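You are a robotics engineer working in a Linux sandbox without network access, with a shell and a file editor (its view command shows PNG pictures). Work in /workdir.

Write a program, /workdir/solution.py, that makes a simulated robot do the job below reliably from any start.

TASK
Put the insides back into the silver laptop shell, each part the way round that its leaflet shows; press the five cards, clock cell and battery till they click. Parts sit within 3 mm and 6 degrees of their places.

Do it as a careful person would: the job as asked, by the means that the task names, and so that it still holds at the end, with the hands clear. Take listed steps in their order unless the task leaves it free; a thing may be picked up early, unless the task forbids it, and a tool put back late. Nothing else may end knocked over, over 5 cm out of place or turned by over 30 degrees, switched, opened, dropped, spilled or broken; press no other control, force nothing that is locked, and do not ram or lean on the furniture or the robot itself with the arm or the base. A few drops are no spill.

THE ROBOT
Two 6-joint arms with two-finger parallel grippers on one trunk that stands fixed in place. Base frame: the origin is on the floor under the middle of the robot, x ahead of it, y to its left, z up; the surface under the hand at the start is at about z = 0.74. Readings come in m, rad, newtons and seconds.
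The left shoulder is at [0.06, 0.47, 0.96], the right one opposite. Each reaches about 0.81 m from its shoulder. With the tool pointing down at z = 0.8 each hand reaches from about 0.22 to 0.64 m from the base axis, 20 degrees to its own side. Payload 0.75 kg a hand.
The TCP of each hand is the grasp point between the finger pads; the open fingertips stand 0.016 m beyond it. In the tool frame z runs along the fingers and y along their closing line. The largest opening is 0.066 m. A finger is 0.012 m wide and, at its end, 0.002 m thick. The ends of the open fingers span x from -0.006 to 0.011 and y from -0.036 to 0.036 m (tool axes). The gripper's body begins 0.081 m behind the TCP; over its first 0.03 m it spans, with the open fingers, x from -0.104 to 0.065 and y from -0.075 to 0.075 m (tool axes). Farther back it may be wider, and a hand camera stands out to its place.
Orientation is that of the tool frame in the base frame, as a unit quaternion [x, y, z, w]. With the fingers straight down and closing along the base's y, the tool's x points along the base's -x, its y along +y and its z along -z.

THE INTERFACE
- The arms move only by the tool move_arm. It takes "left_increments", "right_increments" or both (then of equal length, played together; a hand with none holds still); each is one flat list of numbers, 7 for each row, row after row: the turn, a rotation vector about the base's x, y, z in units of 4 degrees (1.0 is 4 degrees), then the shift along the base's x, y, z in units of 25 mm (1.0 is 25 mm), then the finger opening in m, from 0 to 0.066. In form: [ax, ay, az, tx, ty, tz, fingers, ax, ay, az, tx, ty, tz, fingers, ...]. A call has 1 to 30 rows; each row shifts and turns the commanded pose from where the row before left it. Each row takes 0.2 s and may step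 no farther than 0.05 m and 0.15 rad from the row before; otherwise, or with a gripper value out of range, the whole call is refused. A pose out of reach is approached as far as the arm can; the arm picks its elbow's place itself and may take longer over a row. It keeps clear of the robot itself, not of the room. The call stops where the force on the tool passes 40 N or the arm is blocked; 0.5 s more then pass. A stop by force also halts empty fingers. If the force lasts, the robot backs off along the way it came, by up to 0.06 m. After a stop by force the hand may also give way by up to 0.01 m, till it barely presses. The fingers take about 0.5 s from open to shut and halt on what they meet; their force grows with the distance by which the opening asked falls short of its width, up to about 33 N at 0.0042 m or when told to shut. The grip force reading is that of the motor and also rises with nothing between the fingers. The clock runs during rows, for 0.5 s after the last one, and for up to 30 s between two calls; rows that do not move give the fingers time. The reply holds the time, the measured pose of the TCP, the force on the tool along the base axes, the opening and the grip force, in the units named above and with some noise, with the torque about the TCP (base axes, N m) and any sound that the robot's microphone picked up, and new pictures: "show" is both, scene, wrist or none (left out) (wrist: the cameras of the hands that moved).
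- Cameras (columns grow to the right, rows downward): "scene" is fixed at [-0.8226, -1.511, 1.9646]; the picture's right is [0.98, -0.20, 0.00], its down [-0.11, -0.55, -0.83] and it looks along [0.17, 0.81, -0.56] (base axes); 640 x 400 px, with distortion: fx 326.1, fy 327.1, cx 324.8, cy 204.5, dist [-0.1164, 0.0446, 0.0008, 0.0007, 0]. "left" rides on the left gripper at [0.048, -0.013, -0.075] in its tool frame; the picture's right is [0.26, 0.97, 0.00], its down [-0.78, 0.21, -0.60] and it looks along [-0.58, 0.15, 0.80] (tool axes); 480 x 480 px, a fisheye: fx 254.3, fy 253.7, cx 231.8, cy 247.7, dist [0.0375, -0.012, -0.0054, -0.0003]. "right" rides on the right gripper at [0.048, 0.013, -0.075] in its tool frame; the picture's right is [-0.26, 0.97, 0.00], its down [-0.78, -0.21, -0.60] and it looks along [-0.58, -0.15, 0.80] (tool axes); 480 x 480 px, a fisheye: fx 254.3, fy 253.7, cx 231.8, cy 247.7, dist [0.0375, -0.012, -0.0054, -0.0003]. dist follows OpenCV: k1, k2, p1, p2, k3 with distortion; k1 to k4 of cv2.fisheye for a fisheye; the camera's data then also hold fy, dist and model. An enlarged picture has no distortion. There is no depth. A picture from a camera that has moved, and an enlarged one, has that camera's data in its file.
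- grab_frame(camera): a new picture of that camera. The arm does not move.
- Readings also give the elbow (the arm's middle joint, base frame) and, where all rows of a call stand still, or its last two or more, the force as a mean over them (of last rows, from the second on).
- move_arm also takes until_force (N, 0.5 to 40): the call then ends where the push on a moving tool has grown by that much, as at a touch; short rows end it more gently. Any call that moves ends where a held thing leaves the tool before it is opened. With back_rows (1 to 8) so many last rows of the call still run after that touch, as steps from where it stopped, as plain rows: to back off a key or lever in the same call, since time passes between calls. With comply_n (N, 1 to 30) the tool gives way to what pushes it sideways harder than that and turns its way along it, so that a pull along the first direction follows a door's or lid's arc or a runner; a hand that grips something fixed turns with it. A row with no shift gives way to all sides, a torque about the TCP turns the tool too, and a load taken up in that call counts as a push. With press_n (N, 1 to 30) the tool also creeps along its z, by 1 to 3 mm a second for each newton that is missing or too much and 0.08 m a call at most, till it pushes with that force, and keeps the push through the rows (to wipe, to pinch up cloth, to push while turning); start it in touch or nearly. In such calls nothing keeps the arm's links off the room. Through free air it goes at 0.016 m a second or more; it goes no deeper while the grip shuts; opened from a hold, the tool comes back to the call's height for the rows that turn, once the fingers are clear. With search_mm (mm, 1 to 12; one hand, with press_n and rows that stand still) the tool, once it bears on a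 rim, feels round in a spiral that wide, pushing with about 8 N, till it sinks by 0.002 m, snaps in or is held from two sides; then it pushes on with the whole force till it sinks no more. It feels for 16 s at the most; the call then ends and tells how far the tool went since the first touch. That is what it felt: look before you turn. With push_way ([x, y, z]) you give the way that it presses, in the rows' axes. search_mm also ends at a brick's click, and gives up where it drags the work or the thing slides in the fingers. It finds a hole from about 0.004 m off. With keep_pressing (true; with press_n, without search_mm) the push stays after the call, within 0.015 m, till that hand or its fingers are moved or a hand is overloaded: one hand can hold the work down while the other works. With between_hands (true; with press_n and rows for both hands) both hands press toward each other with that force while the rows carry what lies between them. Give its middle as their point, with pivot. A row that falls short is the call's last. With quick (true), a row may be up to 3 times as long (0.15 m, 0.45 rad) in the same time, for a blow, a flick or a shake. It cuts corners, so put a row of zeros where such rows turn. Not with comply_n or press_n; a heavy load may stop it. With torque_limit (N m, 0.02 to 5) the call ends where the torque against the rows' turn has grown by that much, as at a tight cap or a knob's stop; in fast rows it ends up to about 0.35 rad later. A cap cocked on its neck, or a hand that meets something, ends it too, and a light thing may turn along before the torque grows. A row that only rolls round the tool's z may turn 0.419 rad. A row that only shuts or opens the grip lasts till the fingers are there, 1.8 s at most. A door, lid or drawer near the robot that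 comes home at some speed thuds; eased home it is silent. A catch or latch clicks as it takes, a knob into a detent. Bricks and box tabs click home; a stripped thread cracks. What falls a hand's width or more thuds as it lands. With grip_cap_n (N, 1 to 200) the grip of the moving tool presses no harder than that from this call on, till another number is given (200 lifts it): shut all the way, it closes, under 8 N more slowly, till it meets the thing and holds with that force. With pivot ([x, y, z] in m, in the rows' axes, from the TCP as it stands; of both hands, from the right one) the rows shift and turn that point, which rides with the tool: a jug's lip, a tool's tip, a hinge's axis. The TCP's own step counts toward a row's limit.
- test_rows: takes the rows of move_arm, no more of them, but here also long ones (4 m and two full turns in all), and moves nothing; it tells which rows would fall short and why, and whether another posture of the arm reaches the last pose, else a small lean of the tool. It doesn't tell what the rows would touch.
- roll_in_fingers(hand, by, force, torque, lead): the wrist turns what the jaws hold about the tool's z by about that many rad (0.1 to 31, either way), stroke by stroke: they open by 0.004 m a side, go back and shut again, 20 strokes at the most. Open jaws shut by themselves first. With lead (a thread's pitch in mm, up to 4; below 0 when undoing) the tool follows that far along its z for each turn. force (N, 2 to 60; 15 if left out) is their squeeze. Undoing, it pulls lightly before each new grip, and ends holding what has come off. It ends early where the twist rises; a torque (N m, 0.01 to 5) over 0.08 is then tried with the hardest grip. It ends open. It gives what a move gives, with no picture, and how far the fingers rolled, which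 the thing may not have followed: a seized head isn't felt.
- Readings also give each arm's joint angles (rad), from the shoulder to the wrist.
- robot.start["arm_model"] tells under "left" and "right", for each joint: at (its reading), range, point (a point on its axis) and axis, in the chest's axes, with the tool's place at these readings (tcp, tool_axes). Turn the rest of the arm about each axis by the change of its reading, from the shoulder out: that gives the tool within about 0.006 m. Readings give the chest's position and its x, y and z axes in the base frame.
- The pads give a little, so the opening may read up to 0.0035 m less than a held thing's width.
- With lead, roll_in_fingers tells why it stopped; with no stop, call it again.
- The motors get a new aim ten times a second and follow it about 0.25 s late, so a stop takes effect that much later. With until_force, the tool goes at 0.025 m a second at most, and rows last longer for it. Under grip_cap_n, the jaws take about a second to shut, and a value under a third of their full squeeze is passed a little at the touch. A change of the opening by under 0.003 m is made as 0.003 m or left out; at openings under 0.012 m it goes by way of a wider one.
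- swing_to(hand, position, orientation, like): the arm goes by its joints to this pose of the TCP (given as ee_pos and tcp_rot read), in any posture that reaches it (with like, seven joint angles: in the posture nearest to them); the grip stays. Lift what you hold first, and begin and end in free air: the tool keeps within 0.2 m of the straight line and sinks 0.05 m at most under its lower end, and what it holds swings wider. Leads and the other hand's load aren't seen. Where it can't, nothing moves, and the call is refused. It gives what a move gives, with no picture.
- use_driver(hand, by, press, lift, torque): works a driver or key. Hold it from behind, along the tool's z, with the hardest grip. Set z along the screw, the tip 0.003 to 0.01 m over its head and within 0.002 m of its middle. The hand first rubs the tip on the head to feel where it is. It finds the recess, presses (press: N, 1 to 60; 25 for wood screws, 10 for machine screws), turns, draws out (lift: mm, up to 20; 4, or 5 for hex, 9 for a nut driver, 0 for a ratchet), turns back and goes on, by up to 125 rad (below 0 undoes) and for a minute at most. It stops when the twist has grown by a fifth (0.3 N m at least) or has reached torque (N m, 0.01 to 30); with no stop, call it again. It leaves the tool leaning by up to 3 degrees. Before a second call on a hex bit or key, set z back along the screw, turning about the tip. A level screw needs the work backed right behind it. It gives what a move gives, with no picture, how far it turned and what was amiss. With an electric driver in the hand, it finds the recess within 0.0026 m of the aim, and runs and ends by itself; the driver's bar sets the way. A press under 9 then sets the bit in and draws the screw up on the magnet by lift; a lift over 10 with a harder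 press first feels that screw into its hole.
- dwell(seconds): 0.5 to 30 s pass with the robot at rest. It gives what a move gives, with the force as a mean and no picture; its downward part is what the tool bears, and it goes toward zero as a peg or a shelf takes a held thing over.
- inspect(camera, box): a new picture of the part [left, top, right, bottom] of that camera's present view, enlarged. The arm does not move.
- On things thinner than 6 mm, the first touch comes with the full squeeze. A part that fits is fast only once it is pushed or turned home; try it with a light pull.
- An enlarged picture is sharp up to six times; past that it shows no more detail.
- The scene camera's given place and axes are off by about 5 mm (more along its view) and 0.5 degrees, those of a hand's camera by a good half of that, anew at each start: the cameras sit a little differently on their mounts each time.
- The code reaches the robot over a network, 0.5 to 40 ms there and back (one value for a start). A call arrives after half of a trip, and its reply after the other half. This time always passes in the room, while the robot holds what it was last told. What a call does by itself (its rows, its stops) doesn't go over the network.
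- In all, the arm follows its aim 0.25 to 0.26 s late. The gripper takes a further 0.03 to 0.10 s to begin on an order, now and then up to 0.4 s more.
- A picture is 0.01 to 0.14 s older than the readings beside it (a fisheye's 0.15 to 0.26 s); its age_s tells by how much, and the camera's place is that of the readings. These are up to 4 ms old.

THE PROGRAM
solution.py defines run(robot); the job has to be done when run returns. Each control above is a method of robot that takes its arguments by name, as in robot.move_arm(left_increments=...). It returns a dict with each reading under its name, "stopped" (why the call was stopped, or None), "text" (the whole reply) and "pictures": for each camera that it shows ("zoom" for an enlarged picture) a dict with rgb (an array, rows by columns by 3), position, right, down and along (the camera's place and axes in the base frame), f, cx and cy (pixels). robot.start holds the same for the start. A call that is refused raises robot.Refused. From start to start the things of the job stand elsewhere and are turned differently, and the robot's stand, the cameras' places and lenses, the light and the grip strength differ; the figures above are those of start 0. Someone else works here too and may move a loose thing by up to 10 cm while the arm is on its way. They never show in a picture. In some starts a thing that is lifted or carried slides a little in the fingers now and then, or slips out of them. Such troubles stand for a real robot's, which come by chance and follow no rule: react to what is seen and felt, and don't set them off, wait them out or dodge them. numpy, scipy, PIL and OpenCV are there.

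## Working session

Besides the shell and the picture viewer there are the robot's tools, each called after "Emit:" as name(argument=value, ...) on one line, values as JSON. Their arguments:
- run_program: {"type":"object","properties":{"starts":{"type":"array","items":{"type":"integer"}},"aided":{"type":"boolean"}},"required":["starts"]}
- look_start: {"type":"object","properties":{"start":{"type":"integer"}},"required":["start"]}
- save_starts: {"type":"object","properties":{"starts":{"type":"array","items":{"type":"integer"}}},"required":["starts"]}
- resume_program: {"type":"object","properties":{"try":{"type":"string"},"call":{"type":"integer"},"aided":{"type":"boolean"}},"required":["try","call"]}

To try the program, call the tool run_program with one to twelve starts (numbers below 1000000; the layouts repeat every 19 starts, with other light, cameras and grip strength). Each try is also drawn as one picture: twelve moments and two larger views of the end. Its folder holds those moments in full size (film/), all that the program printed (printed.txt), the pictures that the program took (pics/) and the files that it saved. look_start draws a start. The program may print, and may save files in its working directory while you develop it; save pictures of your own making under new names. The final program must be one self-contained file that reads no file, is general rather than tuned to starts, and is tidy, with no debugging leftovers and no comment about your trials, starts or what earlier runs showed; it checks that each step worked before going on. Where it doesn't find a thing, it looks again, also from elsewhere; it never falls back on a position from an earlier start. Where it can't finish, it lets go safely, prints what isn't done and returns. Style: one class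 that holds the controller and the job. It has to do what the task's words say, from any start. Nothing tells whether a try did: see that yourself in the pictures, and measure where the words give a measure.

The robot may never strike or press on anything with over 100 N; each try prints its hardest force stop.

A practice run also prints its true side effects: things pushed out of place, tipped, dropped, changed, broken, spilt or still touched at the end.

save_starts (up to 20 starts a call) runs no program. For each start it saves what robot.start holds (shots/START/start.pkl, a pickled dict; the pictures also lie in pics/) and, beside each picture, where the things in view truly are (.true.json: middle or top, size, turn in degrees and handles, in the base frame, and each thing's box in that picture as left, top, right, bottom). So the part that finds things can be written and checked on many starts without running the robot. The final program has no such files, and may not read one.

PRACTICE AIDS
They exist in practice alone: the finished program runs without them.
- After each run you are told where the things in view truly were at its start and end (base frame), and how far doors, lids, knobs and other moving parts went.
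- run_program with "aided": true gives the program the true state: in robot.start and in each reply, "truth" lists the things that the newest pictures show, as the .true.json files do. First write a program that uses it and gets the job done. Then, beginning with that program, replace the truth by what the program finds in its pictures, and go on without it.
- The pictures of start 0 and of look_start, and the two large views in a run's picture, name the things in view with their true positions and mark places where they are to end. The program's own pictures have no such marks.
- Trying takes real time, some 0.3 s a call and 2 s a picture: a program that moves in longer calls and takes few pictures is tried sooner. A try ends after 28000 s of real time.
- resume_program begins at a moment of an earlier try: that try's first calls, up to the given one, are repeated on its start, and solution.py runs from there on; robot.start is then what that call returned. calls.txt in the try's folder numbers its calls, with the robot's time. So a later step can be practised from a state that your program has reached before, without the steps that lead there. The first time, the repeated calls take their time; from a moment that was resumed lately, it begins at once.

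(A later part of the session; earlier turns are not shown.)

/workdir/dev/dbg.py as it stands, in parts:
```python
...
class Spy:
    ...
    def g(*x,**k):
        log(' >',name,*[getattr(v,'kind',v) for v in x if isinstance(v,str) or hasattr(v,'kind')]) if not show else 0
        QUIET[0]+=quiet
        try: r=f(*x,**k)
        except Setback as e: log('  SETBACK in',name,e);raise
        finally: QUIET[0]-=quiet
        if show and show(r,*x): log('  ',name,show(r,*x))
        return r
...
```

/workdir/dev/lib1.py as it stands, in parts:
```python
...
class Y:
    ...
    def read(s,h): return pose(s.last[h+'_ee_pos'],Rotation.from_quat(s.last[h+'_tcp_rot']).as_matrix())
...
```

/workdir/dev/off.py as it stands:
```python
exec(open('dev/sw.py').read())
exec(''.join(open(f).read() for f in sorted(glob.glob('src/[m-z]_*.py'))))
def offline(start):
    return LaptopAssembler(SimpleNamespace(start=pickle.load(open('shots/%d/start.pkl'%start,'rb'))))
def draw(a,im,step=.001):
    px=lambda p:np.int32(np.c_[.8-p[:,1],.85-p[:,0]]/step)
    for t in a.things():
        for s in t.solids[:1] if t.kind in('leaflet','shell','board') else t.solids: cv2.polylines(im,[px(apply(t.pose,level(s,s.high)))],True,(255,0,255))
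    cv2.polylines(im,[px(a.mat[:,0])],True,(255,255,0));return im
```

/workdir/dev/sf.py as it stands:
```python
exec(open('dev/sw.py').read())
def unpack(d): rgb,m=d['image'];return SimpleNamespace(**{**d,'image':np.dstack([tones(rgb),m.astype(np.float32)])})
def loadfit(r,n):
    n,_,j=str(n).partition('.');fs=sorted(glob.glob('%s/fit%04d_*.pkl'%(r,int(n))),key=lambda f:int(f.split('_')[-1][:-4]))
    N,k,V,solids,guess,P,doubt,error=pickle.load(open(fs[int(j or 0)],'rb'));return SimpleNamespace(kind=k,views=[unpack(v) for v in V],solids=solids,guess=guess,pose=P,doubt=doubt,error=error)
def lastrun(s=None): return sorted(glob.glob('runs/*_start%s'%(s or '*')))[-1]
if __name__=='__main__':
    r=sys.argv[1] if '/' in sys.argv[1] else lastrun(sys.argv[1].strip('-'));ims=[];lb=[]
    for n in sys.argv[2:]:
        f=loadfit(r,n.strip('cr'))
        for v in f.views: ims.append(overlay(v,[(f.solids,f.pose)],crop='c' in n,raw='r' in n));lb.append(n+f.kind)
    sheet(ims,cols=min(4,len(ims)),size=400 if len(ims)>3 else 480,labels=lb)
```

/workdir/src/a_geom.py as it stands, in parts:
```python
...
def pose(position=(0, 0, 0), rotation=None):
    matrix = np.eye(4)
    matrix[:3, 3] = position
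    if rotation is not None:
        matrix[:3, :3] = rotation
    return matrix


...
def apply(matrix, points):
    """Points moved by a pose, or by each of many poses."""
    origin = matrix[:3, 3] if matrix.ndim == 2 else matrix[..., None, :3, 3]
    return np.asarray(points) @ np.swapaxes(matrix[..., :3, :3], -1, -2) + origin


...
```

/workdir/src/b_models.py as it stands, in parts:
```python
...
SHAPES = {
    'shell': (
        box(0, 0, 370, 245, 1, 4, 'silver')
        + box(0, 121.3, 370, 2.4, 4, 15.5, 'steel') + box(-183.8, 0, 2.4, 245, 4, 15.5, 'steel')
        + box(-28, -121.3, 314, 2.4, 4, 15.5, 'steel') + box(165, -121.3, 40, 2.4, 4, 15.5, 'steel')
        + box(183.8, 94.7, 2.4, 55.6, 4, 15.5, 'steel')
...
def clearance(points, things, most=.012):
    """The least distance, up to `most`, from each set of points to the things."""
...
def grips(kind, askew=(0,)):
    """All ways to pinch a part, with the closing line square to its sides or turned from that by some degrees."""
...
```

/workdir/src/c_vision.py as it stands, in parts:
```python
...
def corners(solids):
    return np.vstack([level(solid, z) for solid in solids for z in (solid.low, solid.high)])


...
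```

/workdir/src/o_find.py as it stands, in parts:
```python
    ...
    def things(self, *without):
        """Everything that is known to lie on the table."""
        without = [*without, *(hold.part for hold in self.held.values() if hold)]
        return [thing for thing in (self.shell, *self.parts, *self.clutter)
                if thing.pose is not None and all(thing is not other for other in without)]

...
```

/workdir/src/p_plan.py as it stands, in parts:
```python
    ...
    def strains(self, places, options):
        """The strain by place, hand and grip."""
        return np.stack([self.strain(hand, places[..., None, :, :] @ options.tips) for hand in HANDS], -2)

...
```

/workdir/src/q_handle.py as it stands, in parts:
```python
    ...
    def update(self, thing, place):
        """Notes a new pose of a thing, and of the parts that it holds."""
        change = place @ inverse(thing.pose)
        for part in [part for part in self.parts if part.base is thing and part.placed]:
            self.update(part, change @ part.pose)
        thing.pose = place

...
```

```bash
cd /workdir; awk '$1>=830' runs/046_start3/log.txt | cut -c1-170 | head -420
```

```text
830    lower h 9.9 miss [ 0.5 -0.  -9.9  3.1] bear 4.0/4.0
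831    hop miss [ -1.3   0.4 -12.5   1.6]
840    lower h 9.1 miss [-0.4 -0.2 -9.1 -2.4] bear 4.3/4.0
841    hop miss [  0.1   1.5 -11.1   6. ]
850    lower h 9.5 miss [-0.4  0.6 -9.5  6.6] bear 5.5/4.0
851    hop miss [ -0.8  -1.2 -10.2  -4.4]
861    lower h 8.4 miss [-0.4  0.3 -8.4 -6.6] bear 4.4/4.0
862    hop miss [-1.3 -1.9 -9.8  7.2]
869    lower h 8.4 miss [-1.   0.2 -8.4 -1.7] bear 4.3/4.0
869  > lay_down left
874      fit shell q0.99 n103 [-0.2 -0.3 -0.1 | 0.0 -0.0 0.0] z0.3
874      fit caddy q0.90 n317 [-0.6 -0.5 0.5 | -0.7 0.8 0.0] z4.9
874    inspect caddy True [-0.2 -0.2 0.6 | -0.7 0.8 0.1]
874 STATE drive t=1422 cpu=90
876   at [292.2 -333.3 -0.3 | 0.1 -0.2 76.9] ([0.294, -0.334, 0.747], -104.0, 0)
876    next_push side 0 to [302.2 -252.7 -0.3 | 0.1 -0.2 87.7]
879    lower h -1.3 miss [ 2.8 -0.4  1.3 -6.3] bear 3.7/6.1
881   shoved 0 83.4
881 STATE drive t=1438 cpu=91
883   at [303.2 -252.4 -0.2 | 0.0 -0.2 87.5] ([0.306, -0.253, 0.747], -93.0, 0)
883  > stand_up drive
887    lower h -0.3 miss [0.3 0.7 0.3 0.4] bear 3.6/6.0
892 STATE upright drive t=1465 cpu=92
895      fit upright drive q0.83 n82 [1.3 3.9 -0.0 | -0.3 0.3 -0.4] z0.4
895   at [301.7 -193.6 0.4 | -0.5 0.1 87.3] ([0.309, -0.193, 0.804], 87.0, 90)
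895    route upright drive c0.4 right w13 tip[ -0.    0.1 104.5] lean6 
895  > pick upright drive
897      fit upright drive q0.72 n182 [-1.1 -2.3 -3.0 | 0.8 0.1 -0.2] z-2.7
897      fit upright drive q0.81 n168 [-0.4 -0.0 -2.5 | 0.1 -1.4 -0.1] z-2.2
901    lower h 0.2 miss [-0.2 -0.  -0.2 -2.9] bear 2.8/5.5
902    pinch gap 12.2 F 33.4
904      fit upright drive q0.85 n71 [4.3 1.2 0.2 | -2.3 -1.3 0.8] z14.5
904    route upright drive c0.2 right w13 tip[ -0.7  -5.4 103.9] lean9 
904  > insert right
906      fit upright drive q0.55 n41 [0.3 -0.3 -1.1 | 0.8 -0.4 0.1] z34.4
906      fit upright drive q0.62 n45 [0.6 -0.3 -1.0 | 0.9 -1.8 -0.0] z36.6
906      fit upright drive q0.55 n42 [0.2 -0.3 -1.0 | 0.8 0.9 0.2] z32.4
906      fit upright drive q0.54 n41 [0.3 -0.0 -0.8 | -0.9 -0.4 0.5] z34.6
906      fit upright drive q0.60 n43 [0.3 -0.2 -1.0 | 0.1 -0.4 0.2] z34.5
907      fit shell q0.63 n128 [-2.4 -0.3 0.4 | 0.0 0.0 -0.4] z0.8
911    lower h 9.5 miss [ 1.   0.3 -9.5  0.5] bear 7.2/4.7
912    hop miss [-0.8  0.  -9.7 -3. ]
919    lower h 8.6 miss [ 2.   0.  -8.6 -0.9] bear 6.2/4.7
920    hop miss [ 0.9  0.7 -9.  -3.8]
929    lower h 8.7 miss [-0.2 -0.6 -8.7  1.3] bear 5.7/4.7
930    hop miss [ 1.   1.1 -8.7 -1.4]
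937    lower h 7.3 miss [-0.4 -0.6 -7.3 -1.2] bear 6.1/4.7
938    hop miss [ 2.6  0.7 -7.8 -1.2]
945    lower h 7.0 miss [-0.4 -0.5 -7.   1.1] bear 6.4/4.7
946    hop miss [ 2.9  0.5 -6.8 -3. ]
947    lower h 6.9 miss [ 2.9 -0.1 -6.9 -4.8] bear 7.1/4.7
948    hop miss [-1.9  1.  -7.4  6.8]
957    lower h 6.0 miss [-0.6 -0.4 -6.   0.5] bear 4.9/4.7
958    hop miss [ 1.5  0.7 -7.  -7.3]
965    lower h 7.4 miss [-0.8 -0.5 -7.4  3. ] bear 5.6/4.7
966    hop miss [ 0.6  1.8 -7.2 -0.2]
972    lower h 5.7 miss [ 0.6 -0.9 -5.7 -2. ] bear 6.7/4.7
973    hop miss [-1.  -0.1 -5.7  3.5]
976    lower h 5.5 miss [-0.7  0.3 -5.5 -0.3] bear 5.6/4.7
977    hop miss [ 2.  -0.3 -5.8 -0.5]
982    lower h 4.5 miss [ 0.1 -0.3 -4.5 -6. ] bear 4.9/4.7
983    hop miss [-0.6  2.3 -5.6  2.7]
984    lower h 6.2 miss [-1.1  1.3 -6.2  6. ] bear 5.7/4.7
985    hop miss [-2.2  0.2 -6.7  6. ]
991    lower h 6.7 miss [-0.1 -0.2 -6.7 -1.6] bear 4.9/4.7
991  > lay_down right
997      fit shell q0.81 n198 [-0.2 -0.2 -0.2 | 0.0 -0.0 0.0] z0.2
997      fit drive q0.99 n445 [-4.6 -6.7 3.3 | -3.3 -0.3 -6.6] z7.7
997    inspect drive False [-25.2 -6.1 3.5 | -3.3 -0.4 -6.5]
997 STATE drive t=1606 cpu=94
999   at [360.2 -148.8 8.0 | -2.3 -3.0 80.7] ([0.363, -0.15, 0.755], -100.0, 4)
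999  > nudge drive
1003    lower h 0.0 miss [-0.5 -0.7 -0.  -2.7] bear 2.6/5.3
1005   shoved 1 15.0
1007      fit shell q0.85 n217 [-0.1 0.3 -0.0 | 0.0 -0.0 0.0] z0.4
1007      fit drive q0.98 n396 [-3.2 -8.5 -4.5 | 3.4 0.9 6.4] z4.0
1007    inspect drive False [-29.1 0.7 -0.4 | 0.0 0.3 -0.2]
1007 STATE drive t=1622 cpu=95
1009   at [353.5 -152.4 3.5 | -0.1 0.2 87.1] ([0.356, -0.153, 0.751], -93.0, 0)
1009  > nudge drive
1012    lower h -1.0 miss [ 0.9  1.6  1.  -3.4] bear 3.4/6.0
1014   shoved 0 31.2
1016      fit shell q0.88 n172 [-0.3 0.1 -0.7 | 0.0 -0.1 0.0] z-0.3
1016      fit drive q0.98 n390 [-2.2 -0.6 -0.6 | -0.2 -0.0 0.5] z2.9
1016    inspect drive True [-0.3 0.0 -0.8 | -0.1 0.1 0.2]
1016 STATE speaker t=1641 cpu=95
1020  > spot speaker
1022   at [588.1 -188.5 1.4 | -0.1 -0.1 14.5] ([0.654, 0.263, 0.746], 102.0, 0) ([0.591, -0.191, 0.746], -166.0, 0)
1022    route speaker c17.6 right w38 tip[1.8 0.  9.7] lean-48 RELAY [260.  220.  740.4]
1022  > pick speaker
1025      fit speaker q0.88 n354 [0.5 -0.3 -0.6 | 0.2 -1.5 0.0] z0.9
1028    lower h 0.2 miss [-0.7  0.4 -0.2  3.8] bear 4.0/7.1
1029    pinch gap 37.3 F 13.2
1031      fit speaker q0.00 n0 [0.0 0.0 0.0 | 0.0 0.0 0.0] z18.7
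1031      fit speaker q0.00 n0 [0.0 0.0 0.0 | 0.0 0.0 0.0] z18.8
1031      fit speaker q0.00 n0 [0.0 0.0 0.0 | 0.0 0.0 0.0] z18.6
1031      fit speaker q0.00 n0 [0.0 0.0 0.0 | 0.0 0.0 0.0] z18.7
1031      fit speaker q0.00 n0 [0.0 0.0 0.0 | 0.0 0.0 0.0] z18.7
1031   SETBACK in pick it is not in the fingers as it should be
1031 LETGO <run_path>.Setback: it is not in the fingers as it should be
1031  > put_down right
1052    lower h -0.9 miss [-0.2 -0.5  0.9 -4.7] bear 7.6/6.7
1055 STATE speaker t=1696 cpu=98
1058   at [589.4 -188.2 1.5 | -1.2 -0.4 14.4] ([0.654, 0.263, 0.746], 102.0, 0) ([0.592, -0.191, 0.746], -166.0, 0)
1058    route speaker c17.6 right w38 tip[ 0.5 -0.   8. ] lean24 RELAY [530.  -80.  740.4]
1058  > pick speaker
1061      fit speaker q0.99 n379 [-0.5 0.3 -0.3 | 0.1 0.0 -0.0] z1.2
1066    lower h -0.1 miss [-0.5 -0.1  0.1  0.8] bear 2.6/5.5
1067    pinch gap 37.3 F 12.8
1069      fit speaker q0.97 n289 [0.5 0.3 -0.3 | 0.6 -1.3 -0.0] z18.7
1069    route speaker c17.0 right w38 tip[ 0.7 -0.3  8. ] lean23 RELAY [530.  -80.  740.4]
1069  > put_down right
1082    lower h 0.9 miss [-0.2 -0.1 -0.9 -3.8] bear 5.3/5.2
1085 STATE speaker t=1750 cpu=104
1087   at [530.5 -79.6 1.0 | 0.1 0.5 30.3] ([0.654, 0.263, 0.746], 102.0, 0) ([0.535, -0.082, 0.746], -150.0, 0)
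1087    route speaker c13.4 left w24 tip[ 0.  -1.8  9.7] lean-48 
1087  > pick speaker
1091      fit speaker q0.62 n316 [1.1 -2.2 -2.1 | 0.2 -0.2 -0.3] z-1.1
1091      fit speaker q0.60 n327 [-1.8 -2.3 -2.0 | -0.1 -0.2 -0.5] z-1.0
1091      fit speaker q0.21 n99 [0.4 -1.4 -1.2 | -0.6 -0.1 -0.4] z-0.2
1091      fit speaker q0.64 n321 [1.1 -5.1 -2.2 | 0.3 -0.2 -0.3] z-1.2
1091      fit speaker q0.61 n274 [1.1 -1.4 -2.2 | 0.6 -0.3 -0.2] z-1.2
1095    lower h 0.1 miss [ 0.1  0.8 -0.1 -3.3] bear 3.9/5.5
1096    pinch gap 23.4 F 12.8
1098      fit speaker q0.98 n63 [0.3 -0.0 0.6 | 1.1 -0.2 0.3] z18.4
1098    route speaker c6.1 left w24 tip[-0.2 -2.6  9. ] lean-50 
1098  > insert left
1100      fit speaker q0.98 n48 [0.1 0.6 -0.1 | 0.7 -0.2 0.1] z31.6
1101      fit shell q0.53 n163 [0.8 0.7 -0.3 | -0.2 -0.0 0.1] z0.1
1112    lower h 0.1 miss [-1.1  0.4 -0.1 -3.1] bear 5.8/5.7
1118      fit shell q0.85 n189 [-0.2 -0.5 -0.4 | 0.0 0.0 -0.2] z0.0
1118      fit speaker q0.82 n139 [-0.1 1.3 1.0 | -1.0 0.5 -0.4] z5.3
1118    inspect speaker True [0.6 0.3 1.3 | -2.0 -2.4 179.9]
1118 STATE speaker t=1812 cpu=110
1120   at [647.7 265.8 1.5 | -0.2 -0.1 -78.0] ([0.654, 0.263, 0.746], 102.0, 0) ([0.466, 0.113, 0.75], -93.0, 0)
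1120    route speaker c17.0 left w24 tip[-0.   0.4  5.5] lean18 RELAY [260.  220.  740.4]
1120  > pick speaker
1123      fit speaker q0.97 n433 [0.8 -0.2 -1.8 | -0.5 -1.8 -0.2] z-0.3
1128    lower h -0.0 miss [-0.4  0.9  0.  -2.5] bear 2.8/4.5
1129    pinch gap 23.4 F 12.3
1131      fit speaker q0.80 n245 [0.7 -0.0 -0.2 | -2.2 -2.5 -0.5] z19.1
1131    route speaker c16.5 left w24 tip[-0.5  0.3  3.9] lean21 RELAY [260.  220.  740.4]
1131  > put_down left
1143    lower h -0.3 miss [-0.5  1.3  0.3  1.4] bear 6.5/5.1
1146 STATE speaker t=1863 cpu=116
1148   at [259.6 218.9 0.9 | -0.3 -0.3 0.7] ([0.266, 0.22, 0.746], -180.0, 0) ([0.466, 0.113, 0.75], -93.0, 0)
1148    route speaker c13.1 right w24 tip[0.  1.8 9.7] lean-48 
1148  > pick speaker
1151      fit speaker q0.61 n256 [0.8 0.4 -2.3 | -0.3 -0.2 -0.3] z-1.3
1151      fit speaker q0.60 n223 [-1.8 4.0 -2.9 | -0.1 0.6 0.8] z-2.0
1151      fit speaker q0.17 n56 [-0.5 -0.3 -0.4 | -0.0 0.2 -0.1] z0.5
1151      fit speaker q0.48 n168 [0.8 1.7 -2.3 | -0.2 0.5 -0.2] z-1.4
1151      fit speaker q0.60 n253 [0.8 3.0 -2.2 | -0.5 -0.3 -0.5] z-1.3
1156    lower h -0.3 miss [-0.4  0.6  0.3 -0. ] bear 2.8/5.7
1157    pinch gap 23.1 F 12.7
1159      fit speaker q0.81 n34 [0.4 0.2 0.3 | -0.5 0.4 -0.4] z17.0
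1159    route speaker c5.7 right w24 tip[-0.4  0.6  8.3] lean-48 
1159  > insert right
1162      fit speaker q0.47 n18 [-0.1 -0.1 -0.3 | 0.2 -0.3 -0.1] z31.5
1162      fit speaker q0.51 n25 [-2.2 0.3 -0.2 | -0.1 -3.4 -1.2] z31.6
1162      fit speaker q0.40 n20 [-0.8 -0.4 -0.3 | 0.4 2.5 -2.4] z31.5
1162      fit speaker q0.07 n4 [-0.4 -0.1 -0.1 | 0.3 0.4 -1.0] z31.7
1162      fit speaker q0.00 n0 [0.0 0.0 0.0 | 0.0 0.0 0.0] z31.8
1163      fit shell q0.38 n172 [0.3 -0.3 0.6 | -0.1 -0.0 0.0] z0.9
1163      fit shell q0.37 n170 [0.3 -0.3 0.5 | -0.1 -0.0 0.0] z0.9
1163   SETBACK in register the shell is not where it was
1163   SETBACK in insert the shell is not where it was
1163 LETGO <run_path>.Setback: the shell is not where it was
1163  > put_down right
1179    lower h 0.9 miss [-0.6 -0.7 -0.9  0.3] bear 6.4/6.4
1182 STATE speaker t=1927 cpu=122
1185   at [260.5 218.4 1.2 | -0.4 -0.3 2.1] ([0.267, 0.219, 0.746], -178.0, 0) ([0.466, 0.113, 0.75], -93.0, 0)
1185    route speaker c13.2 right w24 tip[0.  1.8 9.7] lean-48 
1185  > pick speaker
1188      fit speaker q0.66 n309 [0.2 0.8 -2.2 | 0.7 0.0 0.3] z-1.0
1188      fit speaker q0.47 n199 [-2.7 -0.4 -0.5 | -0.0 -0.1 0.1] z0.7
1188      fit speaker q0.68 n278 [2.9 2.3 -2.2 | -0.3 0.0 0.0] z-1.1
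1188      fit speaker q0.54 n195 [0.1 3.7 -2.2 | -0.2 0.2 -0.0] z-1.1
1188      fit speaker q0.62 n284 [0.2 3.0 -2.2 | -0.2 -0.1 0.0] z-1.0
1191    lower h -2.0 miss [-0.4  1.7  2.   1.8] bear 3.7/5.9
1192    hop miss [-1.   0.2 -2.1  2.9]
1193    lower h -1.5 miss [-1.1  1.1  1.5  3.1] bear 3.5/5.9
1194    pinch gap 23.4 F 12.4
1196      fit speaker q0.00 n0 [0.0 0.0 0.0 | 0.0 0.0 0.0] z16.5
1196      fit speaker q0.00 n0 [0.0 0.0 0.0 | 0.0 0.0 0.0] z16.5
1196      fit speaker q0.00 n0 [0.0 0.0 0.0 | 0.0 0.0 0.0] z16.4
1196      fit speaker q0.00 n0 [0.0 0.0 0.0 | 0.0 0.0 0.0] z16.4
1196      fit speaker q0.00 n0 [0.0 0.0 0.0 | 0.0 0.0 -0.0] z16.5
1196   SETBACK in pick it is not in the fingers as it should be
1196 LETGO <run_path>.Setback: it is not in the fingers as it should be
1196  > put_down right
1210    lower h -0.3 miss [-0.1 -0.7  0.3 -3.1] bear 6.6/6.3
1213 STATE speaker t=1978 cpu=126
1216   at [260.8 220.5 1.1 | 0.6 -0.3 2.6] ([0.267, 0.221, 0.746], -178.0, 0) ([0.466, 0.113, 0.75], -93.0, 0)
1216    route speaker c16.7 left w24 tip[-0.   0.3  5. ] lean12 RELAY [260.  220.  740.4]
1216  > pick speaker
1218      fit speaker q0.86 n457 [0.8 -0.9 -2.8 | 0.3 -0.2 0.2] z-1.7
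1222    lower h 0.2 miss [-0.2  0.5 -0.2 -0.5] bear 3.0/5.4
1223    pinch gap 23.4 F 12.8
1225      fit speaker q0.80 n311 [-0.1 0.6 0.9 | -0.0 3.4 -0.7] z18.3
1225    route speaker c16.5 left w24 tip[-0.2 -0.8  3.8] lean12 RELAY [260.  220.  740.4]
1225  > put_down left
1228    TEXT left hand out of reach, approached as far as the arm can: row 1 (row 1: the arm would meet the robot's body; short by 0.005 m and 0.0 rad)
1229    TEXT left hand out of reach, approached as far as the arm can: row 1 (row 1: the arm would meet the robot's body; short by 0.004 m and 0.0 rad)
1230    TEXT left hand out of reach, approached as far as the arm can: row 1 (row 1: the arm would meet the robot's body; short by 0.004 m and 0.0 rad)
1231    TEXT left hand out of reach, approached as far as the arm can: row 1 (row 1: the arm would meet the robot's body; short by 0.004 m and 0.0 rad)
1232    TEXT left hand out of reach, approached as far as the arm can: row 1 (row 1: the arm would meet the robot's body; short by 0.004 m and 0.0 rad)
1233    TEXT left hand out of reach, approached as far as the arm can: row 1 (row 1: the arm would meet the robot's body; short by 0.004 m and 0.0 rad)
1247    lower h -0.4 miss [-0.2  0.2  0.4  2.6] bear 6.3/5.5
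1250 STATE speaker t=2031 cpu=132
1252   at [260.1 220.0 1.1 | -0.1 -0.7 0.6] ([0.266, 0.221, 0.746], -180.0, 0) ([0.466, 0.113, 0.75], -93.0, 0)
1252    route speaker c13.2 right w24 tip[0.  1.8 9.7] lean-48 
1252  > pick speaker
1255      fit speaker q0.62 n217 [0.1 0.0 -1.8 | 0.1 0.3 0.1] z-0.7
1255      fit speaker q0.16 n73 [1.0 -0.5 -0.2 | 0.1 0.0 -0.4] z0.9
1255      fit speaker q0.55 n173 [2.8 2.1 -1.9 | -0.4 0.5 0.1] z-0.8
1255      fit speaker q0.37 n98 [0.0 3.3 -1.8 | -0.3 0.4 0.1] z-0.8
1255      fit speaker q0.61 n216 [0.1 2.7 -1.8 | -0.0 0.3 0.1] z-0.7
1259    lower h -2.3 miss [ 1.6  0.4  2.3 -2.8] bear 3.6/6.6
1260    hop miss [-0.5  0.2 -0.3  0.8]
1260    lower h 0.3 miss [-0.5  0.2 -0.3  0.8] bear 0.6/6.6
1261    pinch gap 23.1 F 13.2
1263      fit speaker q1.00 n61 [0.3 -0.0 0.1 | -1.1 -0.0 -0.4] z17.7
1263    route speaker c6.0 right w24 tip[-0.4  1.8 10.1] lean-49 
1263  > insert right
1266      fit speaker q0.84 n26 [-0.1 -0.2 -0.2 | 0.1 -0.1 -0.5] z33.9
1267      fit shell q0.41 n186 [0.5 -0.4 0.6 | -0.1 -0.1 -0.1] z1.0
1267      fit shell q0.42 n189 [0.5 -0.3 0.6 | -0.1 -0.1 -0.2] z1.0
1267   SETBACK in register the shell is not where it was
1267   SETBACK in insert the shell is not where it was
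1267 LETGO <run_path>.Setback: the shell is not where it was
1267  > put_down right
1292    lower h -0.0 miss [-0.2  0.   0.   0.7] bear 8.0/6.3
1295 STATE battery t=2105 cpu=139
1298   at [554.0 28.5 2.1 | 0.6 -0.4 -78.4] ([0.558, 0.025, 0.749], -79.0, 0)
1298    route battery c1.6 left w44 tip[ 0.7 -0.  12.4] lean36 
1298  > pick battery
1300      fit battery q0.92 n233 [0.1 0.3 -0.4 | -0.1 0.1 0.0] z1.7
1305    lower h -2.0 miss [ 1.2 -0.   2.   0.4] bear 2.6/5.5
1306    hop miss [ 0.4  0.1 -0.7  1.4]
1308    lower h -0.3 miss [0.6 0.2 0.3 1.4] bear 3.1/5.5
1309    pinch gap 43.6 F 33.3
1311      fit battery q0.89 n237 [1.3 -0.2 -1.8 | -0.6 -0.8 0.2] z7.3
1311    route battery c0.5 left w44 tip[-0.3  0.1 13.7] lean35 
1311  > insert left
1313      fit battery q0.74 n181 [-0.2 0.5 0.6 | 0.6 0.3 0.1] z32.3
1313      fit battery q0.74 n179 [-2.6 0.4 -0.0 | 0.5 0.2 0.0] z31.7
1313      fit battery q0.78 n194 [1.2 1.2 2.7 | 1.2 1.0 0.1] z34.4
1314      fit shell q0.77 n88 [-0.0 0.0 0.3 | 0.0 -0.0 -0.1] z0.7
1328    lower h 5.2 miss [-1.1 -1.5 -5.2  0.5] bear 5.0/3.2
1333      fit shell q0.78 n71 [-0.1 0.0 0.1 | 0.1 -0.0 -0.0] z0.5
1333      fit battery q0.90 n290 [-0.2 0.1 3.5 | 1.0 1.2 0.1] z13.4
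1333    inspect battery False [-1.7 1.2 8.9 | 0.3 -0.1 0.1]
1333 STATE battery t=2156 cpu=140
1335   at [455.6 -5.3 14.5 | 0.9 -0.1 -92.7] ([0.458, -0.009, 0.754], -93.0, 0)
1335    route battery c1.1 right w44 tip[-0.4  0.  11. ] lean18 
1335  > pick battery
1338      fit battery q0.85 n212 [-0.7 -0.9 0.7 | -0.1 0.1 0.1] z15.2
1341    lower h -1.1 miss [ 0.9  0.9  1.1 -1. ] bear 2.6/5.6
1342    hop miss [-0.4 -0.7 -1.7 -1.1]
1346    lower h 0.1 miss [ 0.1 -0.4 -0.1 -1.5] bear 2.5/5.6
1347    pinch gap 0.0 F 24.4
1350   SETBACK in pick the fingers missed it
1350 LETGO <run_path>.Setback: the fingers missed it
1350 STATE battery t=2184 cpu=141
1352   at [454.5 -4.5 15.7 | 1.6 0.0 -92.6] ([0.458, -0.009, 0.754], -93.0, 0)
1352    route battery c1.0 right w44 tip[-0.4  0.  11. ] lean18 
1352  > pick battery
1354      fit battery q0.85 n205 [-0.4 -0.4 0.5 | -0.1 -0.2 0.1] z16.2
1357    lower h 0.2 miss [ 0.8 -0.4 -0.2  1.6] bear 2.7/5.4
1358    pinch gap 0.0 F 25.6
1361   SETBACK in pick the fingers missed it
1361 LETGO <run_path>.Setback: the fingers missed it
1361 STATE battery t=2198 cpu=142
1363   at [454.6 -4.7 15.7 | 2.1 0.0 -92.6] ([0.458, -0.009, 0.754], -93.0, 0)
1363    route battery c1.0 right w44 tip[-0.4  0.  11. ] lean18 
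1363  > pick battery
1365      fit battery q0.82 n194 [-0.7 -0.3 0.4 | -0.0 -0.0 0.0] z16.1
1369    lower h -0.0 miss [ 1.  -0.1  0.   1.2] bear 2.5/5.6
1370    pinch gap 0.0 F 24.0
1373   SETBACK in pick the fingers missed it
1373 LETGO <run_path>.Setback: the fingers missed it
1373 STATE hinge t=2214 cpu=143
1375      fit hinge q0.82 n404 [0.2 -0.6 0.2 | -0.5 -0.1 -0.3] z1.1
1375      fit hinge q0.43 n203 [-2.8 -2.0 -1.9 | 0.3 0.0 -0.3] z-1.1
1375      fit hinge q0.17 n90 [-2.1 1.8 0.4 | -0.3 0.5 -0.3] z1.3
1375      fit hinge q0.28 n141 [0.9 1.7 -0.6 | -0.4 -0.3 -0.2] z0.3
1375      fit hinge q0.24 n130 [-2.3 0.1 1.9 | 1.4 1.1 -0.6] z2.7
1375      fit hinge q0.34 n185 [-1.7 0.6 7.4 | -0.4 0.2 -0.3] z8.3
1375      fit hinge q0.35 n218 [-0.2 0.6 0.2 | -0.3 -0.0 -0.3] z1.1
1375      fit hinge q0.27 n163 [-2.1 0.5 0.2 | -0.3 -0.2 -0.3] z1.1
1375      fit hinge q0.32 n169 [-2.6 0.6 0.3 | 0.0 0.2 -0.3] z1.2
1375      fit hinge q0.36 n220 [-0.2 -2.9 0.2 | -0.3 0.0 -0.3] z1.1
1375      fit hinge q0.13 n69 [-0.2 -2.4 0.3 | -0.1 0.1 -0.2] z1.1
1375      fit hinge q0.38 n207 [-0.6 2.9 7.1 | -0.5 -1.5 -0.2] z8.0
1375      fit hinge q0.19 n102 [-0.6 -1.9 -0.6 | 0.2 0.6 0.6] z0.3
1375      fit hinge q0.22 n102 [-2.2 -1.8 1.0 | 1.1 0.4 0.4] z1.9
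1375      fit hinge q0.38 n186 [-1.5 -1.4 -0.4 | 0.6 0.6 -0.4] z0.5
1375      fit hinge q0.23 n123 [-1.4 0.0 1.1 | 0.9 0.2 -0.4] z2.0
1375   at [681.8 351.8 1.1 | -0.3 0.7 -162.6] ([0.563, 0.481, 0.766], 0.0, 0) ([0.688, 0.348, 0.766], -163.0, 0)
1375    route hinge c0.9 left w12 tip[11.6  0.  26.5] lean18 
1375  > pick hinge
1378      fit hinge q0.74 n412 [0.3 0.1 0.0 | 0.6 -0.5 -0.1] z1.1
1378      fit hinge q0.73 n416 [-2.5 0.1 -0.1 | 0.6 -0.2 -0.1] z1.0
1378      fit hinge q0.25 n170 [-1.0 0.1 0.1 | 0.1 -0.2 -0.2] z1.2
1378      fit hinge q0.72 n403 [0.3 -2.7 0.0 | 0.5 -0.5 -0.1] z1.1
1378      fit hinge q0.31 n170 [0.3 0.6 -0.5 | 0.2 -0.2 -0.0] z0.6
1385    lower h 0.1 miss [ 0.3 -0.3 -0.1 -8.1] bear 1.7/5.2
1386    pinch gap 11.2 F 13.2
1388      fit hinge q0.78 n382 [0.3 0.1 0.2 | 0.5 -0.2 -0.3] z18.1
1388    route hinge c0.2 left w12 tip[12.7  0.3 24.2] lean18 
1388  > insert left
1392      fit hinge q0.90 n431 [0.1 -0.3 -0.0 | -0.7 0.4 -0.0] z38.2
1393      fit shell q0.85 n110 [0.2 -0.2 -0.1 | 0.0 -0.0 -0.1] z0.3
1410    lower h 0.9 miss [-0.8  0.8 -0.9  0.3] bear 6.6/4.9
1415      fit shell q0.81 n166 [-0.3 -0.0 -0.1 | 0.0 0.0 0.0] z0.3
1415      fit hinge q0.90 n300 [0.4 0.5 -0.7 | 0.3 0.7 0.0] z10.3
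1415    inspect hinge True [-0.7 -0.4 0.2 | 0.2 0.7 0.0]
1415 STATE hinge t=2284 cpu=145
1417      fit hinge q0.81 n396 [0.6 -0.1 0.1 | 0.1 -0.2 0.0] z1.1
1417      fit hinge q0.38 n193 [-2.3 -2.5 -1.6 | 0.3 -0.7 0.0] z-0.6
1417      fit hinge q0.18 n89 [-1.5 2.4 -0.4 | 0.1 0.2 0.1] z0.6
1417      fit hinge q0.40 n200 [1.2 -2.4 -2.1 | -0.3 -0.6 0.1] z-1.1
1417      fit hinge q0.21 n117 [-2.0 -1.0 0.8 | 0.7 1.3 0.0] z1.8
1417      fit hinge q0.37 n184 [-1.9 0.7 1.7 | 0.3 0.6 0.1] z2.7
1417      fit hinge q0.49 n257 [-0.6 0.1 -0.0 | -0.5 -2.7 0.1] z1.0
1417      fit hinge q0.28 n150 [3.2 0.1 0.1 | -0.3 0.0 0.1] z1.1
1417      fit hinge q0.48 n256 [2.9 0.1 -0.1 | -0.5 -2.6 0.1] z1.0
1417      fit hinge q0.36 n217 [-0.6 -3.4 0.0 | -0.8 -0.2 0.1] z1.0
1417      fit hinge q0.37 n220 [-0.6 3.6 0.0 | -0.5 -0.1 0.1] z1.0
1417      fit hinge q0.38 n182 [-1.8 2.7 0.8 | -0.5 0.7 0.0] z1.8
1417      fit hinge q0.17 n93 [-1.2 -2.2 -1.4 | -0.2 -0.6 0.1] z-0.4
1417      fit hinge q0.23 n129 [1.0 -1.9 -4.1 | -0.1 -0.7 0.1] z-3.1
1417      fit hinge q0.38 n183 [-1.8 -0.8 0.8 | -0.4 0.7 0.0] z1.8
1417      fit hinge q0.26 n131 [-1.9 1.1 0.1 | -0.7 0.8 0.2] z1.1
1417   at [554.5 483.5 1.1 | -0.3 -0.3 -179.8] ([0.563, 0.481, 0.766], 0.0, 0) ([0.469, 0.151, 0.776], 87.0, 0)
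1417    route hinge c5.1 left w6 tip[12.   0.5 27. ] lean24 RELAY [530.   10.  740.4]
1417  > pick hinge
1419      fit hinge q0.78 n265 [-0.3 0.1 -0.3 | 0.1 -0.0 -0.0] z0.9
1423    lower h 0.1 miss [-0.5 -0.2 -0.1 -2.7] bear 2.9/5.4
1424    pinch gap 5.3 F 12.4
1426      fit hinge q0.93 n238 [-0.3 -0.2 0.7 | -0.6 -0.2 0.1] z18.4
1426    route hinge c4.6 left w6 tip[12.2  0.3 26.4] lean25 RELAY [530.   10.  740.4]
1426  > put_down left
1439    lower h 0.4 miss [-0.3  0.3 -0.4  1. ] bear 5.4/4.9
1442 STATE hinge t=2326 cpu=150
1444      fit hinge q0.89 n562 [-0.0 -0.2 -0.6 | 0.2 0.8 0.1] z0.2
1444      fit hinge q0.38 n289 [-2.1 -2.1 -2.5 | 0.3 -0.4 0.1] z-1.7
1444      fit hinge q0.24 n186 [-1.0 -2.0 -3.1 | 0.3 -0.8 -0.0] z-2.3
1444      fit hinge q0.40 n297 [1.4 -2.0 -2.9 | 0.4 -1.4 0.1] z-2.1
1444      fit hinge q0.27 n188 [-2.0 -2.5 -4.7 | -0.8 -1.5 0.1] z-3.9
1444      fit hinge q0.38 n289 [-2.1 1.4 -2.5 | 0.3 -0.4 0.1] z-1.7
1444      fit hinge q0.44 n320 [-0.1 0.1 -1.3 | -1.6 2.7 0.0] z-0.5
1444      fit hinge q0.41 n288 [-3.6 0.2 -1.0 | -0.1 2.8 -0.1] z-0.2
1444      fit hinge q0.40 n357 [3.5 0.3 -0.3 | 0.6 -0.9 0.1] z0.5
1444      fit hinge q0.23 n169 [-0.1 -3.1 -0.8 | -1.6 0.8 0.2] z-0.0
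1444      fit hinge q0.20 n164 [-0.1 -0.2 -0.7 | 0.3 0.3 0.0] z0.1
1444      fit hinge q0.35 n280 [2.2 2.1 -1.6 | 0.0 -0.6 0.1] z-0.8
1444      fit hinge q0.35 n279 [-1.4 2.1 -2.1 | 0.3 0.9 0.1] z-1.2
1444      fit hinge q0.37 n242 [1.3 2.1 -1.8 | -0.2 -0.8 -0.1] z-1.0
1444      fit hinge q0.35 n279 [2.2 -1.4 -1.6 | 0.0 -0.6 0.1] z-0.8
1444      fit hinge q0.29 n191 [2.2 1.9 -2.5 | 0.3 -0.7 -0.0] z-1.7
1444   at [530.1 9.9 0.2 | 0.0 -0.4 -149.9] ([0.535, 0.008, 0.766], 30.0, 0) ([0.469, 0.151, 0.776], 87.0, 0)
1444    route hinge c1.2 right w12 tip[11.5  0.  27. ] lean24 
1444  > pick hinge
1448      fit hinge q0.75 n445 [0.3 -0.5 0.4 | 0.4 -0.2 -0.1] z0.6
1453    lower h -3.0 miss [1.4 1.  3.  2.9] bear 2.6/4.9
1454    hop miss [ 0.4 -1.   0.6 -3.4]
1454    lower h -0.6 miss [ 0.4 -1.   0.6 -3.4] bear 2.2/4.9
1455    pinch gap 11.2 F 14.8
1457      fit hinge q0.84 n411 [-0.7 0.1 0.3 | -0.0 0.2 -0.6] z18.0
1457    route hinge c0.2 right w12 tip[11.7  0.  26.2] lean24 
1457  > insert right
1460      fit hinge q0.85 n402 [0.3 -0.0 0.3 | -1.1 -0.2 -0.0] z36.2
1461      fit shell q0.79 n170 [0.1 -0.5 0.1 | 0.0 0.0 0.1] z0.5
1473    lower h 1.2 miss [ 0.3 -0.3 -1.2 -1.7] bear 6.0/5.7
1478      fit shell q0.72 n186 [0.3 0.4 0.2 | 0.0 0.0 0.0] z0.6
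1478      fit hinge q0.90 n304 [0.3 -0.2 -0.9 | -0.0 0.6 -0.8] z10.7
1478    inspect hinge True [-0.4 -0.9 0.3 | -0.1 0.8 -0.7]
1478 STATE end t=2390 cpu=152
```

```bash
cd /workdir; cat dev/sw.py | head -60; cat dev/p1.py; python3 dev/sf.py runs/046_start3 1313.0 1313.2 1314 1333.1 1333.1r 1338 1163 1151.0
```

```text
exec(open('dev/vis.py').read())
def loadV(r):
    V,n,shell,truth=pickle.load(open(r+'/V.pkl','rb'));out=[]
    for d in V:
        rgb,m=d['image'];out.append(SimpleNamespace(**{**d,'image':np.dstack([tones(rgb),m.astype(np.float32)])}))
    l=0
    for v in out: l=v.light=daylight(v.image,l)
    return out,n,shell,truth
RUNS=['runs/032_start%d'%s for s in (0,1,2,4,5,6,7,8)]
NAMES={'shell':'shell','board':'main board','blower':'blower','caddy':'caddy','drive':'drive','reader':'reader','port':'port board','jack':'jack','speaker':'speaker','hinge':'hinge','pipe':'heat pipe','chip':'core chip','battery':'battery','memory':'memory','storage':'storage','modem':'modem','radio':'radio','cell':'cell'}
def mosaic(V,step=.001):
    X,Y=np.meshgrid(np.arange(.85,.12,-step),np.arange(.8,-.72,-step),indexing='ij');P=np.dstack([X,Y,0*X+.748]);best=np.full(X.shape,-9.);out=np.zeros(X.shape+(3,),np.uint8)
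    for v in V:
        im=sample(v.image,project(v,P));r=unit(P-v.camera[:3,3]);s=np.where(im[...,3]>.99,-r[...,2],-10);m=s>best;best[m]=s[m];out[m]=np.clip(np.exp(im[m][:,:3])-14,0,255)
    return out
REST={'chip':.0145,'memory':.0135,'storage':.0135,'modem':.0135,'radio':.0135,'cell':.0135}
def good_views(V,p,n=3):
    o=[]
    for v in V:
        u=project(v,p)
        if np.all(np.abs(u-240)<215) and v.image[int(u[1]),int(u[0]),3]>.5: o.append((unit(p-v.camera[:3,3])[2],v))
    return [v for _,v in sorted(o,key=lambda a:a[0])[:n]]
import json
exec(open('dev/off.py').read())
def world(s):
    T={}
    for f in glob.glob('shots/%d/pics/000_*.true.json'%s):
        for t in json.load(open(f))['things']: T[t['name'],t['centre'][0],t['centre'][1]]=t
    a=offline(s);G=[]
    for t in T.values():
        k=[k for k,nm in NAMES.items() if nm in t['name']]
        if not k or k[0] in CARDS+('cell',): continue
        k=k[0];P=flat(*t['centre'][:2],(t['foot_top_z'][0] if k=='pipe' else .74)+REST.get(k,0),(t['yaw']+180*('left' in t['name']))*DEG);G.append((k,P))
        if k=='shell': a.shell.pose=P
        if k=='chip':
            for kk,x,y in(('storage',.004,.069),('memory',0,.133),('memory',0,.197),('radio',-.09,.196),('modem',-.091,.133),('cell',-.092,.07)): G.append((kk,P@flat(x,y,-.001,-np.pi/2 if (kk,y) not in(('memory',.133),('modem',.133)) else np.pi/2)))
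            a.clutter.append(SimpleNamespace(kind='pad',solids=box(-45,98,170,250,0,5.5,'pink'),pose=shifted(P,-UP*.0145)))
    for k,P in G:
        for p in a.parts:
            if p.kind==k and p.pose is None: p.pose=P;break
    x,y=a.shell.pose[:2,3];a.mat=np.float32([[[x-.225,y-.53]],[[x+.5,y-.53]],[[x+.5,y+.53]],[[x-.225,y+.53]]])
    return a
if __name__=='__main__':
  for s in range(int(sys.argv[1]),19,2):
    a=world(s);o='%2d (%.2f %5.2f)'%(s,*a.shell.pose[:2,3]);t=time.process_time()
    for p in a.parts:
        if p.kind in PINCHES:
            if p.pose is None: o+=' %s?'%p.kind[:4]
            else:
                try:
                    b=a.plan(p)
                    if p.kind=='battery': o+=' [%.0f,%.0f,%.0f]'%(b.tip[0,3]*1e3,b.width*1e3,np.degrees(np.arccos(-b.tip[2,2])))
                    if b.cost>9 or p.kind=='battery': o+=' %s:%s%.1f'%(p.kind[:4],'R' if b.relay is not None else '',b.cost)
                except Setback: o+=' %s:NO-%s%s'%(p.kind[:4],'' if np.isfinite(a.efforts(p,p.pose,grips(p.kind))).any() else 'pick','' if np.isfinite(a.efforts(p,p.base.pose@p.home,grips(p.kind))).any() else 'put')
        p.pose=p.base.pose@p.home
    print(o,'%.0fs'%(time.process_time()-t),flush=True)
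```

View /tmp/a.png

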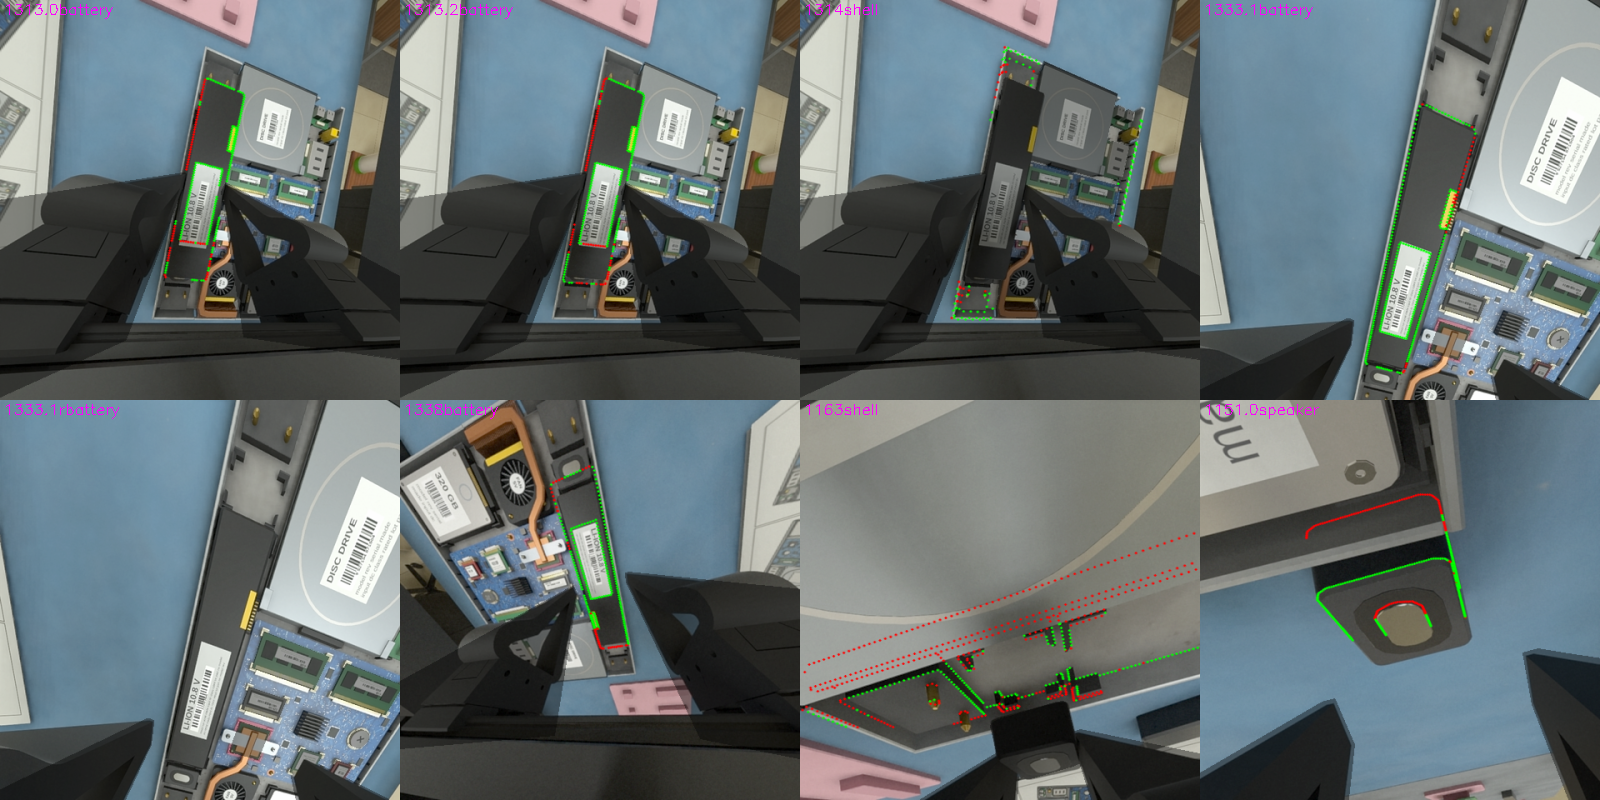

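```bash
cd /workdir; cat dev/off.py; cat > /tmp/t.py <<'E'
exec(open('dev/off.py').read())
a=offline(3);d,n=pickle.load(open('runs/046_start3/state1016.pkl','rb'));vars(a).update(d)
for p in a.parts:p.solids=SHAPES[p.kind]
np.set_printoptions(precision=1,suppress=True,linewidth=200)
print([(c.kind,np.round(corners(c.solids).min(0),2),np.round(corners(c.solids).max(0),2)) for c in a.clutter])
p=a.parts[15];g=grips('speaker');H=p.base.pose@p.home
print(len(g.tips))
for th in a.things(p):
    r=clearance(apply(H,g.points),[th]);
    if r.min()<.001: print(th.kind,(r<.0001).sum())
st=a.strains(H,g);r=clearance(apply(H,g.points),a.things(p))
for i in range(len(g.tips)): print(g.widths[i],g.tips[i][:3,3]*1e3,'%.0f'%np.degrees(np.arcsin(g.tips[i][2,0])),st[:,i],'%.1f'%(r[i]*1e3))
E
python3 /tmp/t.py | head -70
```

```text
exec(open('dev/sw.py').read())
exec(''.join(open(f).read() for f in sorted(glob.glob('src/[m-z]_*.py'))))
def offline(start):
    return LaptopAssembler(SimpleNamespace(start=pickle.load(open('shots/%d/start.pkl'%start,'rb'))))
def draw(a,im,step=.001):
    px=lambda p:np.int32(np.c_[.8-p[:,1],.85-p[:,0]]/step)
    for t in a.things():
        for s in t.solids[:1] if t.kind in('leaflet','shell','board') else t.solids: cv2.polylines(im,[px(apply(t.pose,level(s,s.high)))],True,(255,0,255))
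    cv2.polylines(im,[px(a.mat[:,0])],True,(255,255,0));return im
[('pad', array([0.5, 0.3, 0. ]), array([0.5, 0.4, 0. ])), ('pad', array([ 0.4, -0.5,  0. ]), array([ 0.6, -0.2,  0. ])), ('leaflet', array([ 0.6, -0.3,  0. ]), array([1. , 0.1, 0.3]))]
102
shell 34
board 0
memory 1
caddy 1
pad 0
0.024 [-0.   0.9  7.3] 42 [inf inf] -1.6
0.024 [-0.   0.7  6.9] 36 [inf inf] 2.6
0.024 [-0.   0.6  6.5] 30 [0.2 inf] 2.8
0.024 [-0.   0.5  6. ] 24 [0.2 inf] 3.1
0.024 [-0.   0.4  5.5] 18 [0.2 inf] 3.5
0.024 [-0.   0.3  5. ] 12 [0.2 inf] 4.0
0.024 [-0.   0.1  4.5] 6 [0.2 inf] 4.0
0.024 [ 0. -0.  4.] 0 [0.2 inf] 4.0
0.024 [ 0.  -0.1  4.5] -6 [0.3 inf] 4.0
0.024 [ 0.  -0.3  5. ] -12 [0.4 inf] 4.0
0.024 [ 0.  -0.4  5.5] -18 [0.9 inf] 3.7
0.024 [ 0.  -0.5  6. ] -24 [inf inf] 3.2
0.024 [ 0.  -0.6  6.5] -30 [inf inf] 2.6
0.024 [ 0.  -0.7  6.9] -36 [inf inf] 2.0
0.024 [ 0.  -0.9  7.3] -42 [inf inf] 1.3
0.024 [ 0.  -1.1  7.7] -48 [inf inf] 1.3
0.024 [ 0.  -1.2  8. ] -54 [inf inf] 1.4
0.024 [-0.  -0.9  7.3] 42 [inf inf] 0.2
0.024 [-0.  -0.7  6.9] 36 [inf inf] 1.0
0.024 [-0.  -0.6  6.5] 30 [inf inf] 1.8
0.024 [-0.  -0.5  6. ] 24 [inf inf] 2.6
0.024 [-0.  -0.4  5.5] 18 [1.3 inf] 3.2
0.024 [-0.  -0.3  5. ] 12 [0.5 inf] 3.8
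0.024 [-0.  -0.1  4.5] 6 [0.3 inf] 4.0
0.024 [0. 0. 4.] 0 [0.2 inf] 4.0
0.024 [0.  0.1 4.5] -6 [0.2 inf] 4.0
0.024 [0.  0.3 5. ] -12 [0.2 inf] 4.0
0.024 [0.  0.4 5.5] -18 [0.3 inf] 4.0
0.024 [0.  0.5 6. ] -24 [0.7 inf] 4.0
0.024 [0.  0.6 6.5] -30 [1.4 inf] 4.0
0.024 [0.  0.7 6.9] -36 [2.5 inf] 3.9
0.024 [0.  0.9 7.3] -42 [3.8 inf] 3.7
0.024 [0.  1.1 7.7] -48 [5.4 inf] 3.0
0.024 [0.  1.2 8. ] -54 [inf inf] 1.8
0.038 [-1.6  0.   9.3] 42 [inf inf] -0.7
0.038 [-1.2  0.   8.9] 36 [inf inf] -0.7
0.038 [-0.8  0.   8.5] 30 [inf inf] -0.7
0.038 [-0.5  0.   8. ] 24 [inf inf] -0.7
0.038 [-0.4  0.   7.5] 18 [0.6 inf] -0.7
0.038 [-0.3  0.   7. ] 12 [0.4 inf] -0.7
0.038 [-0.1  0.   6.5] 6 [0.3 inf] -0.7
0.038 [0. 0. 6.] 0 [0.2 inf] -0.5
0.038 [0.1 0.  6.5] -6 [0.2 inf] -0.6
0.038 [0.3 0.  7. ] -12 [0.2 inf] -0.7
0.038 [0.4 0.  7.5] -18 [0.3 inf] -0.7
0.038 [0.5 0.  8. ] -24 [0.7 inf] -0.7
0.038 [0.8 0.  8.5] -30 [1.4 inf] -0.7
0.038 [1.2 0.  8.9] -36 [2.4 inf] -0.7
0.038 [1.6 0.  9.3] -42 [3.8 inf] -0.7
0.038 [1.8 0.  9.7] -48 [5.4 inf] -0.7
0.038 [ 1.9  0.  10. ] -54 [inf inf] -0.7
0.038 [ 1.6 -0.   9.3] 42 [inf inf] -0.7
0.038 [ 1.2 -0.   8.9] 36 [0.2 inf] -0.7
0.038 [ 0.8 -0.   8.5] 30 [0.2 inf] -0.7
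0.038 [ 0.5 -0.   8. ] 24 [0.2 inf] -0.7
0.038 [ 0.4 -0.   7.5] 18 [0.2 inf] -0.7
0.038 [ 0.3 -0.   7. ] 12 [0.2 inf] -0.7
0.038 [ 0.1 -0.   6.5] 6 [0.2 inf] -0.7
0.038 [-0.  0.  6.] 0 [0.2 inf] -0.5
0.038 [-0.1  0.   6.5] -6 [0.3 inf] -0.6
0.038 [-0.3  0.   7. ] -12 [0.3 inf] -0.7
0.038 [-0.4  0.   7.5] -18 [0.6 inf] -0.7
0.038 [-0.5  0.   8. ] -24 [inf inf] -0.7
```

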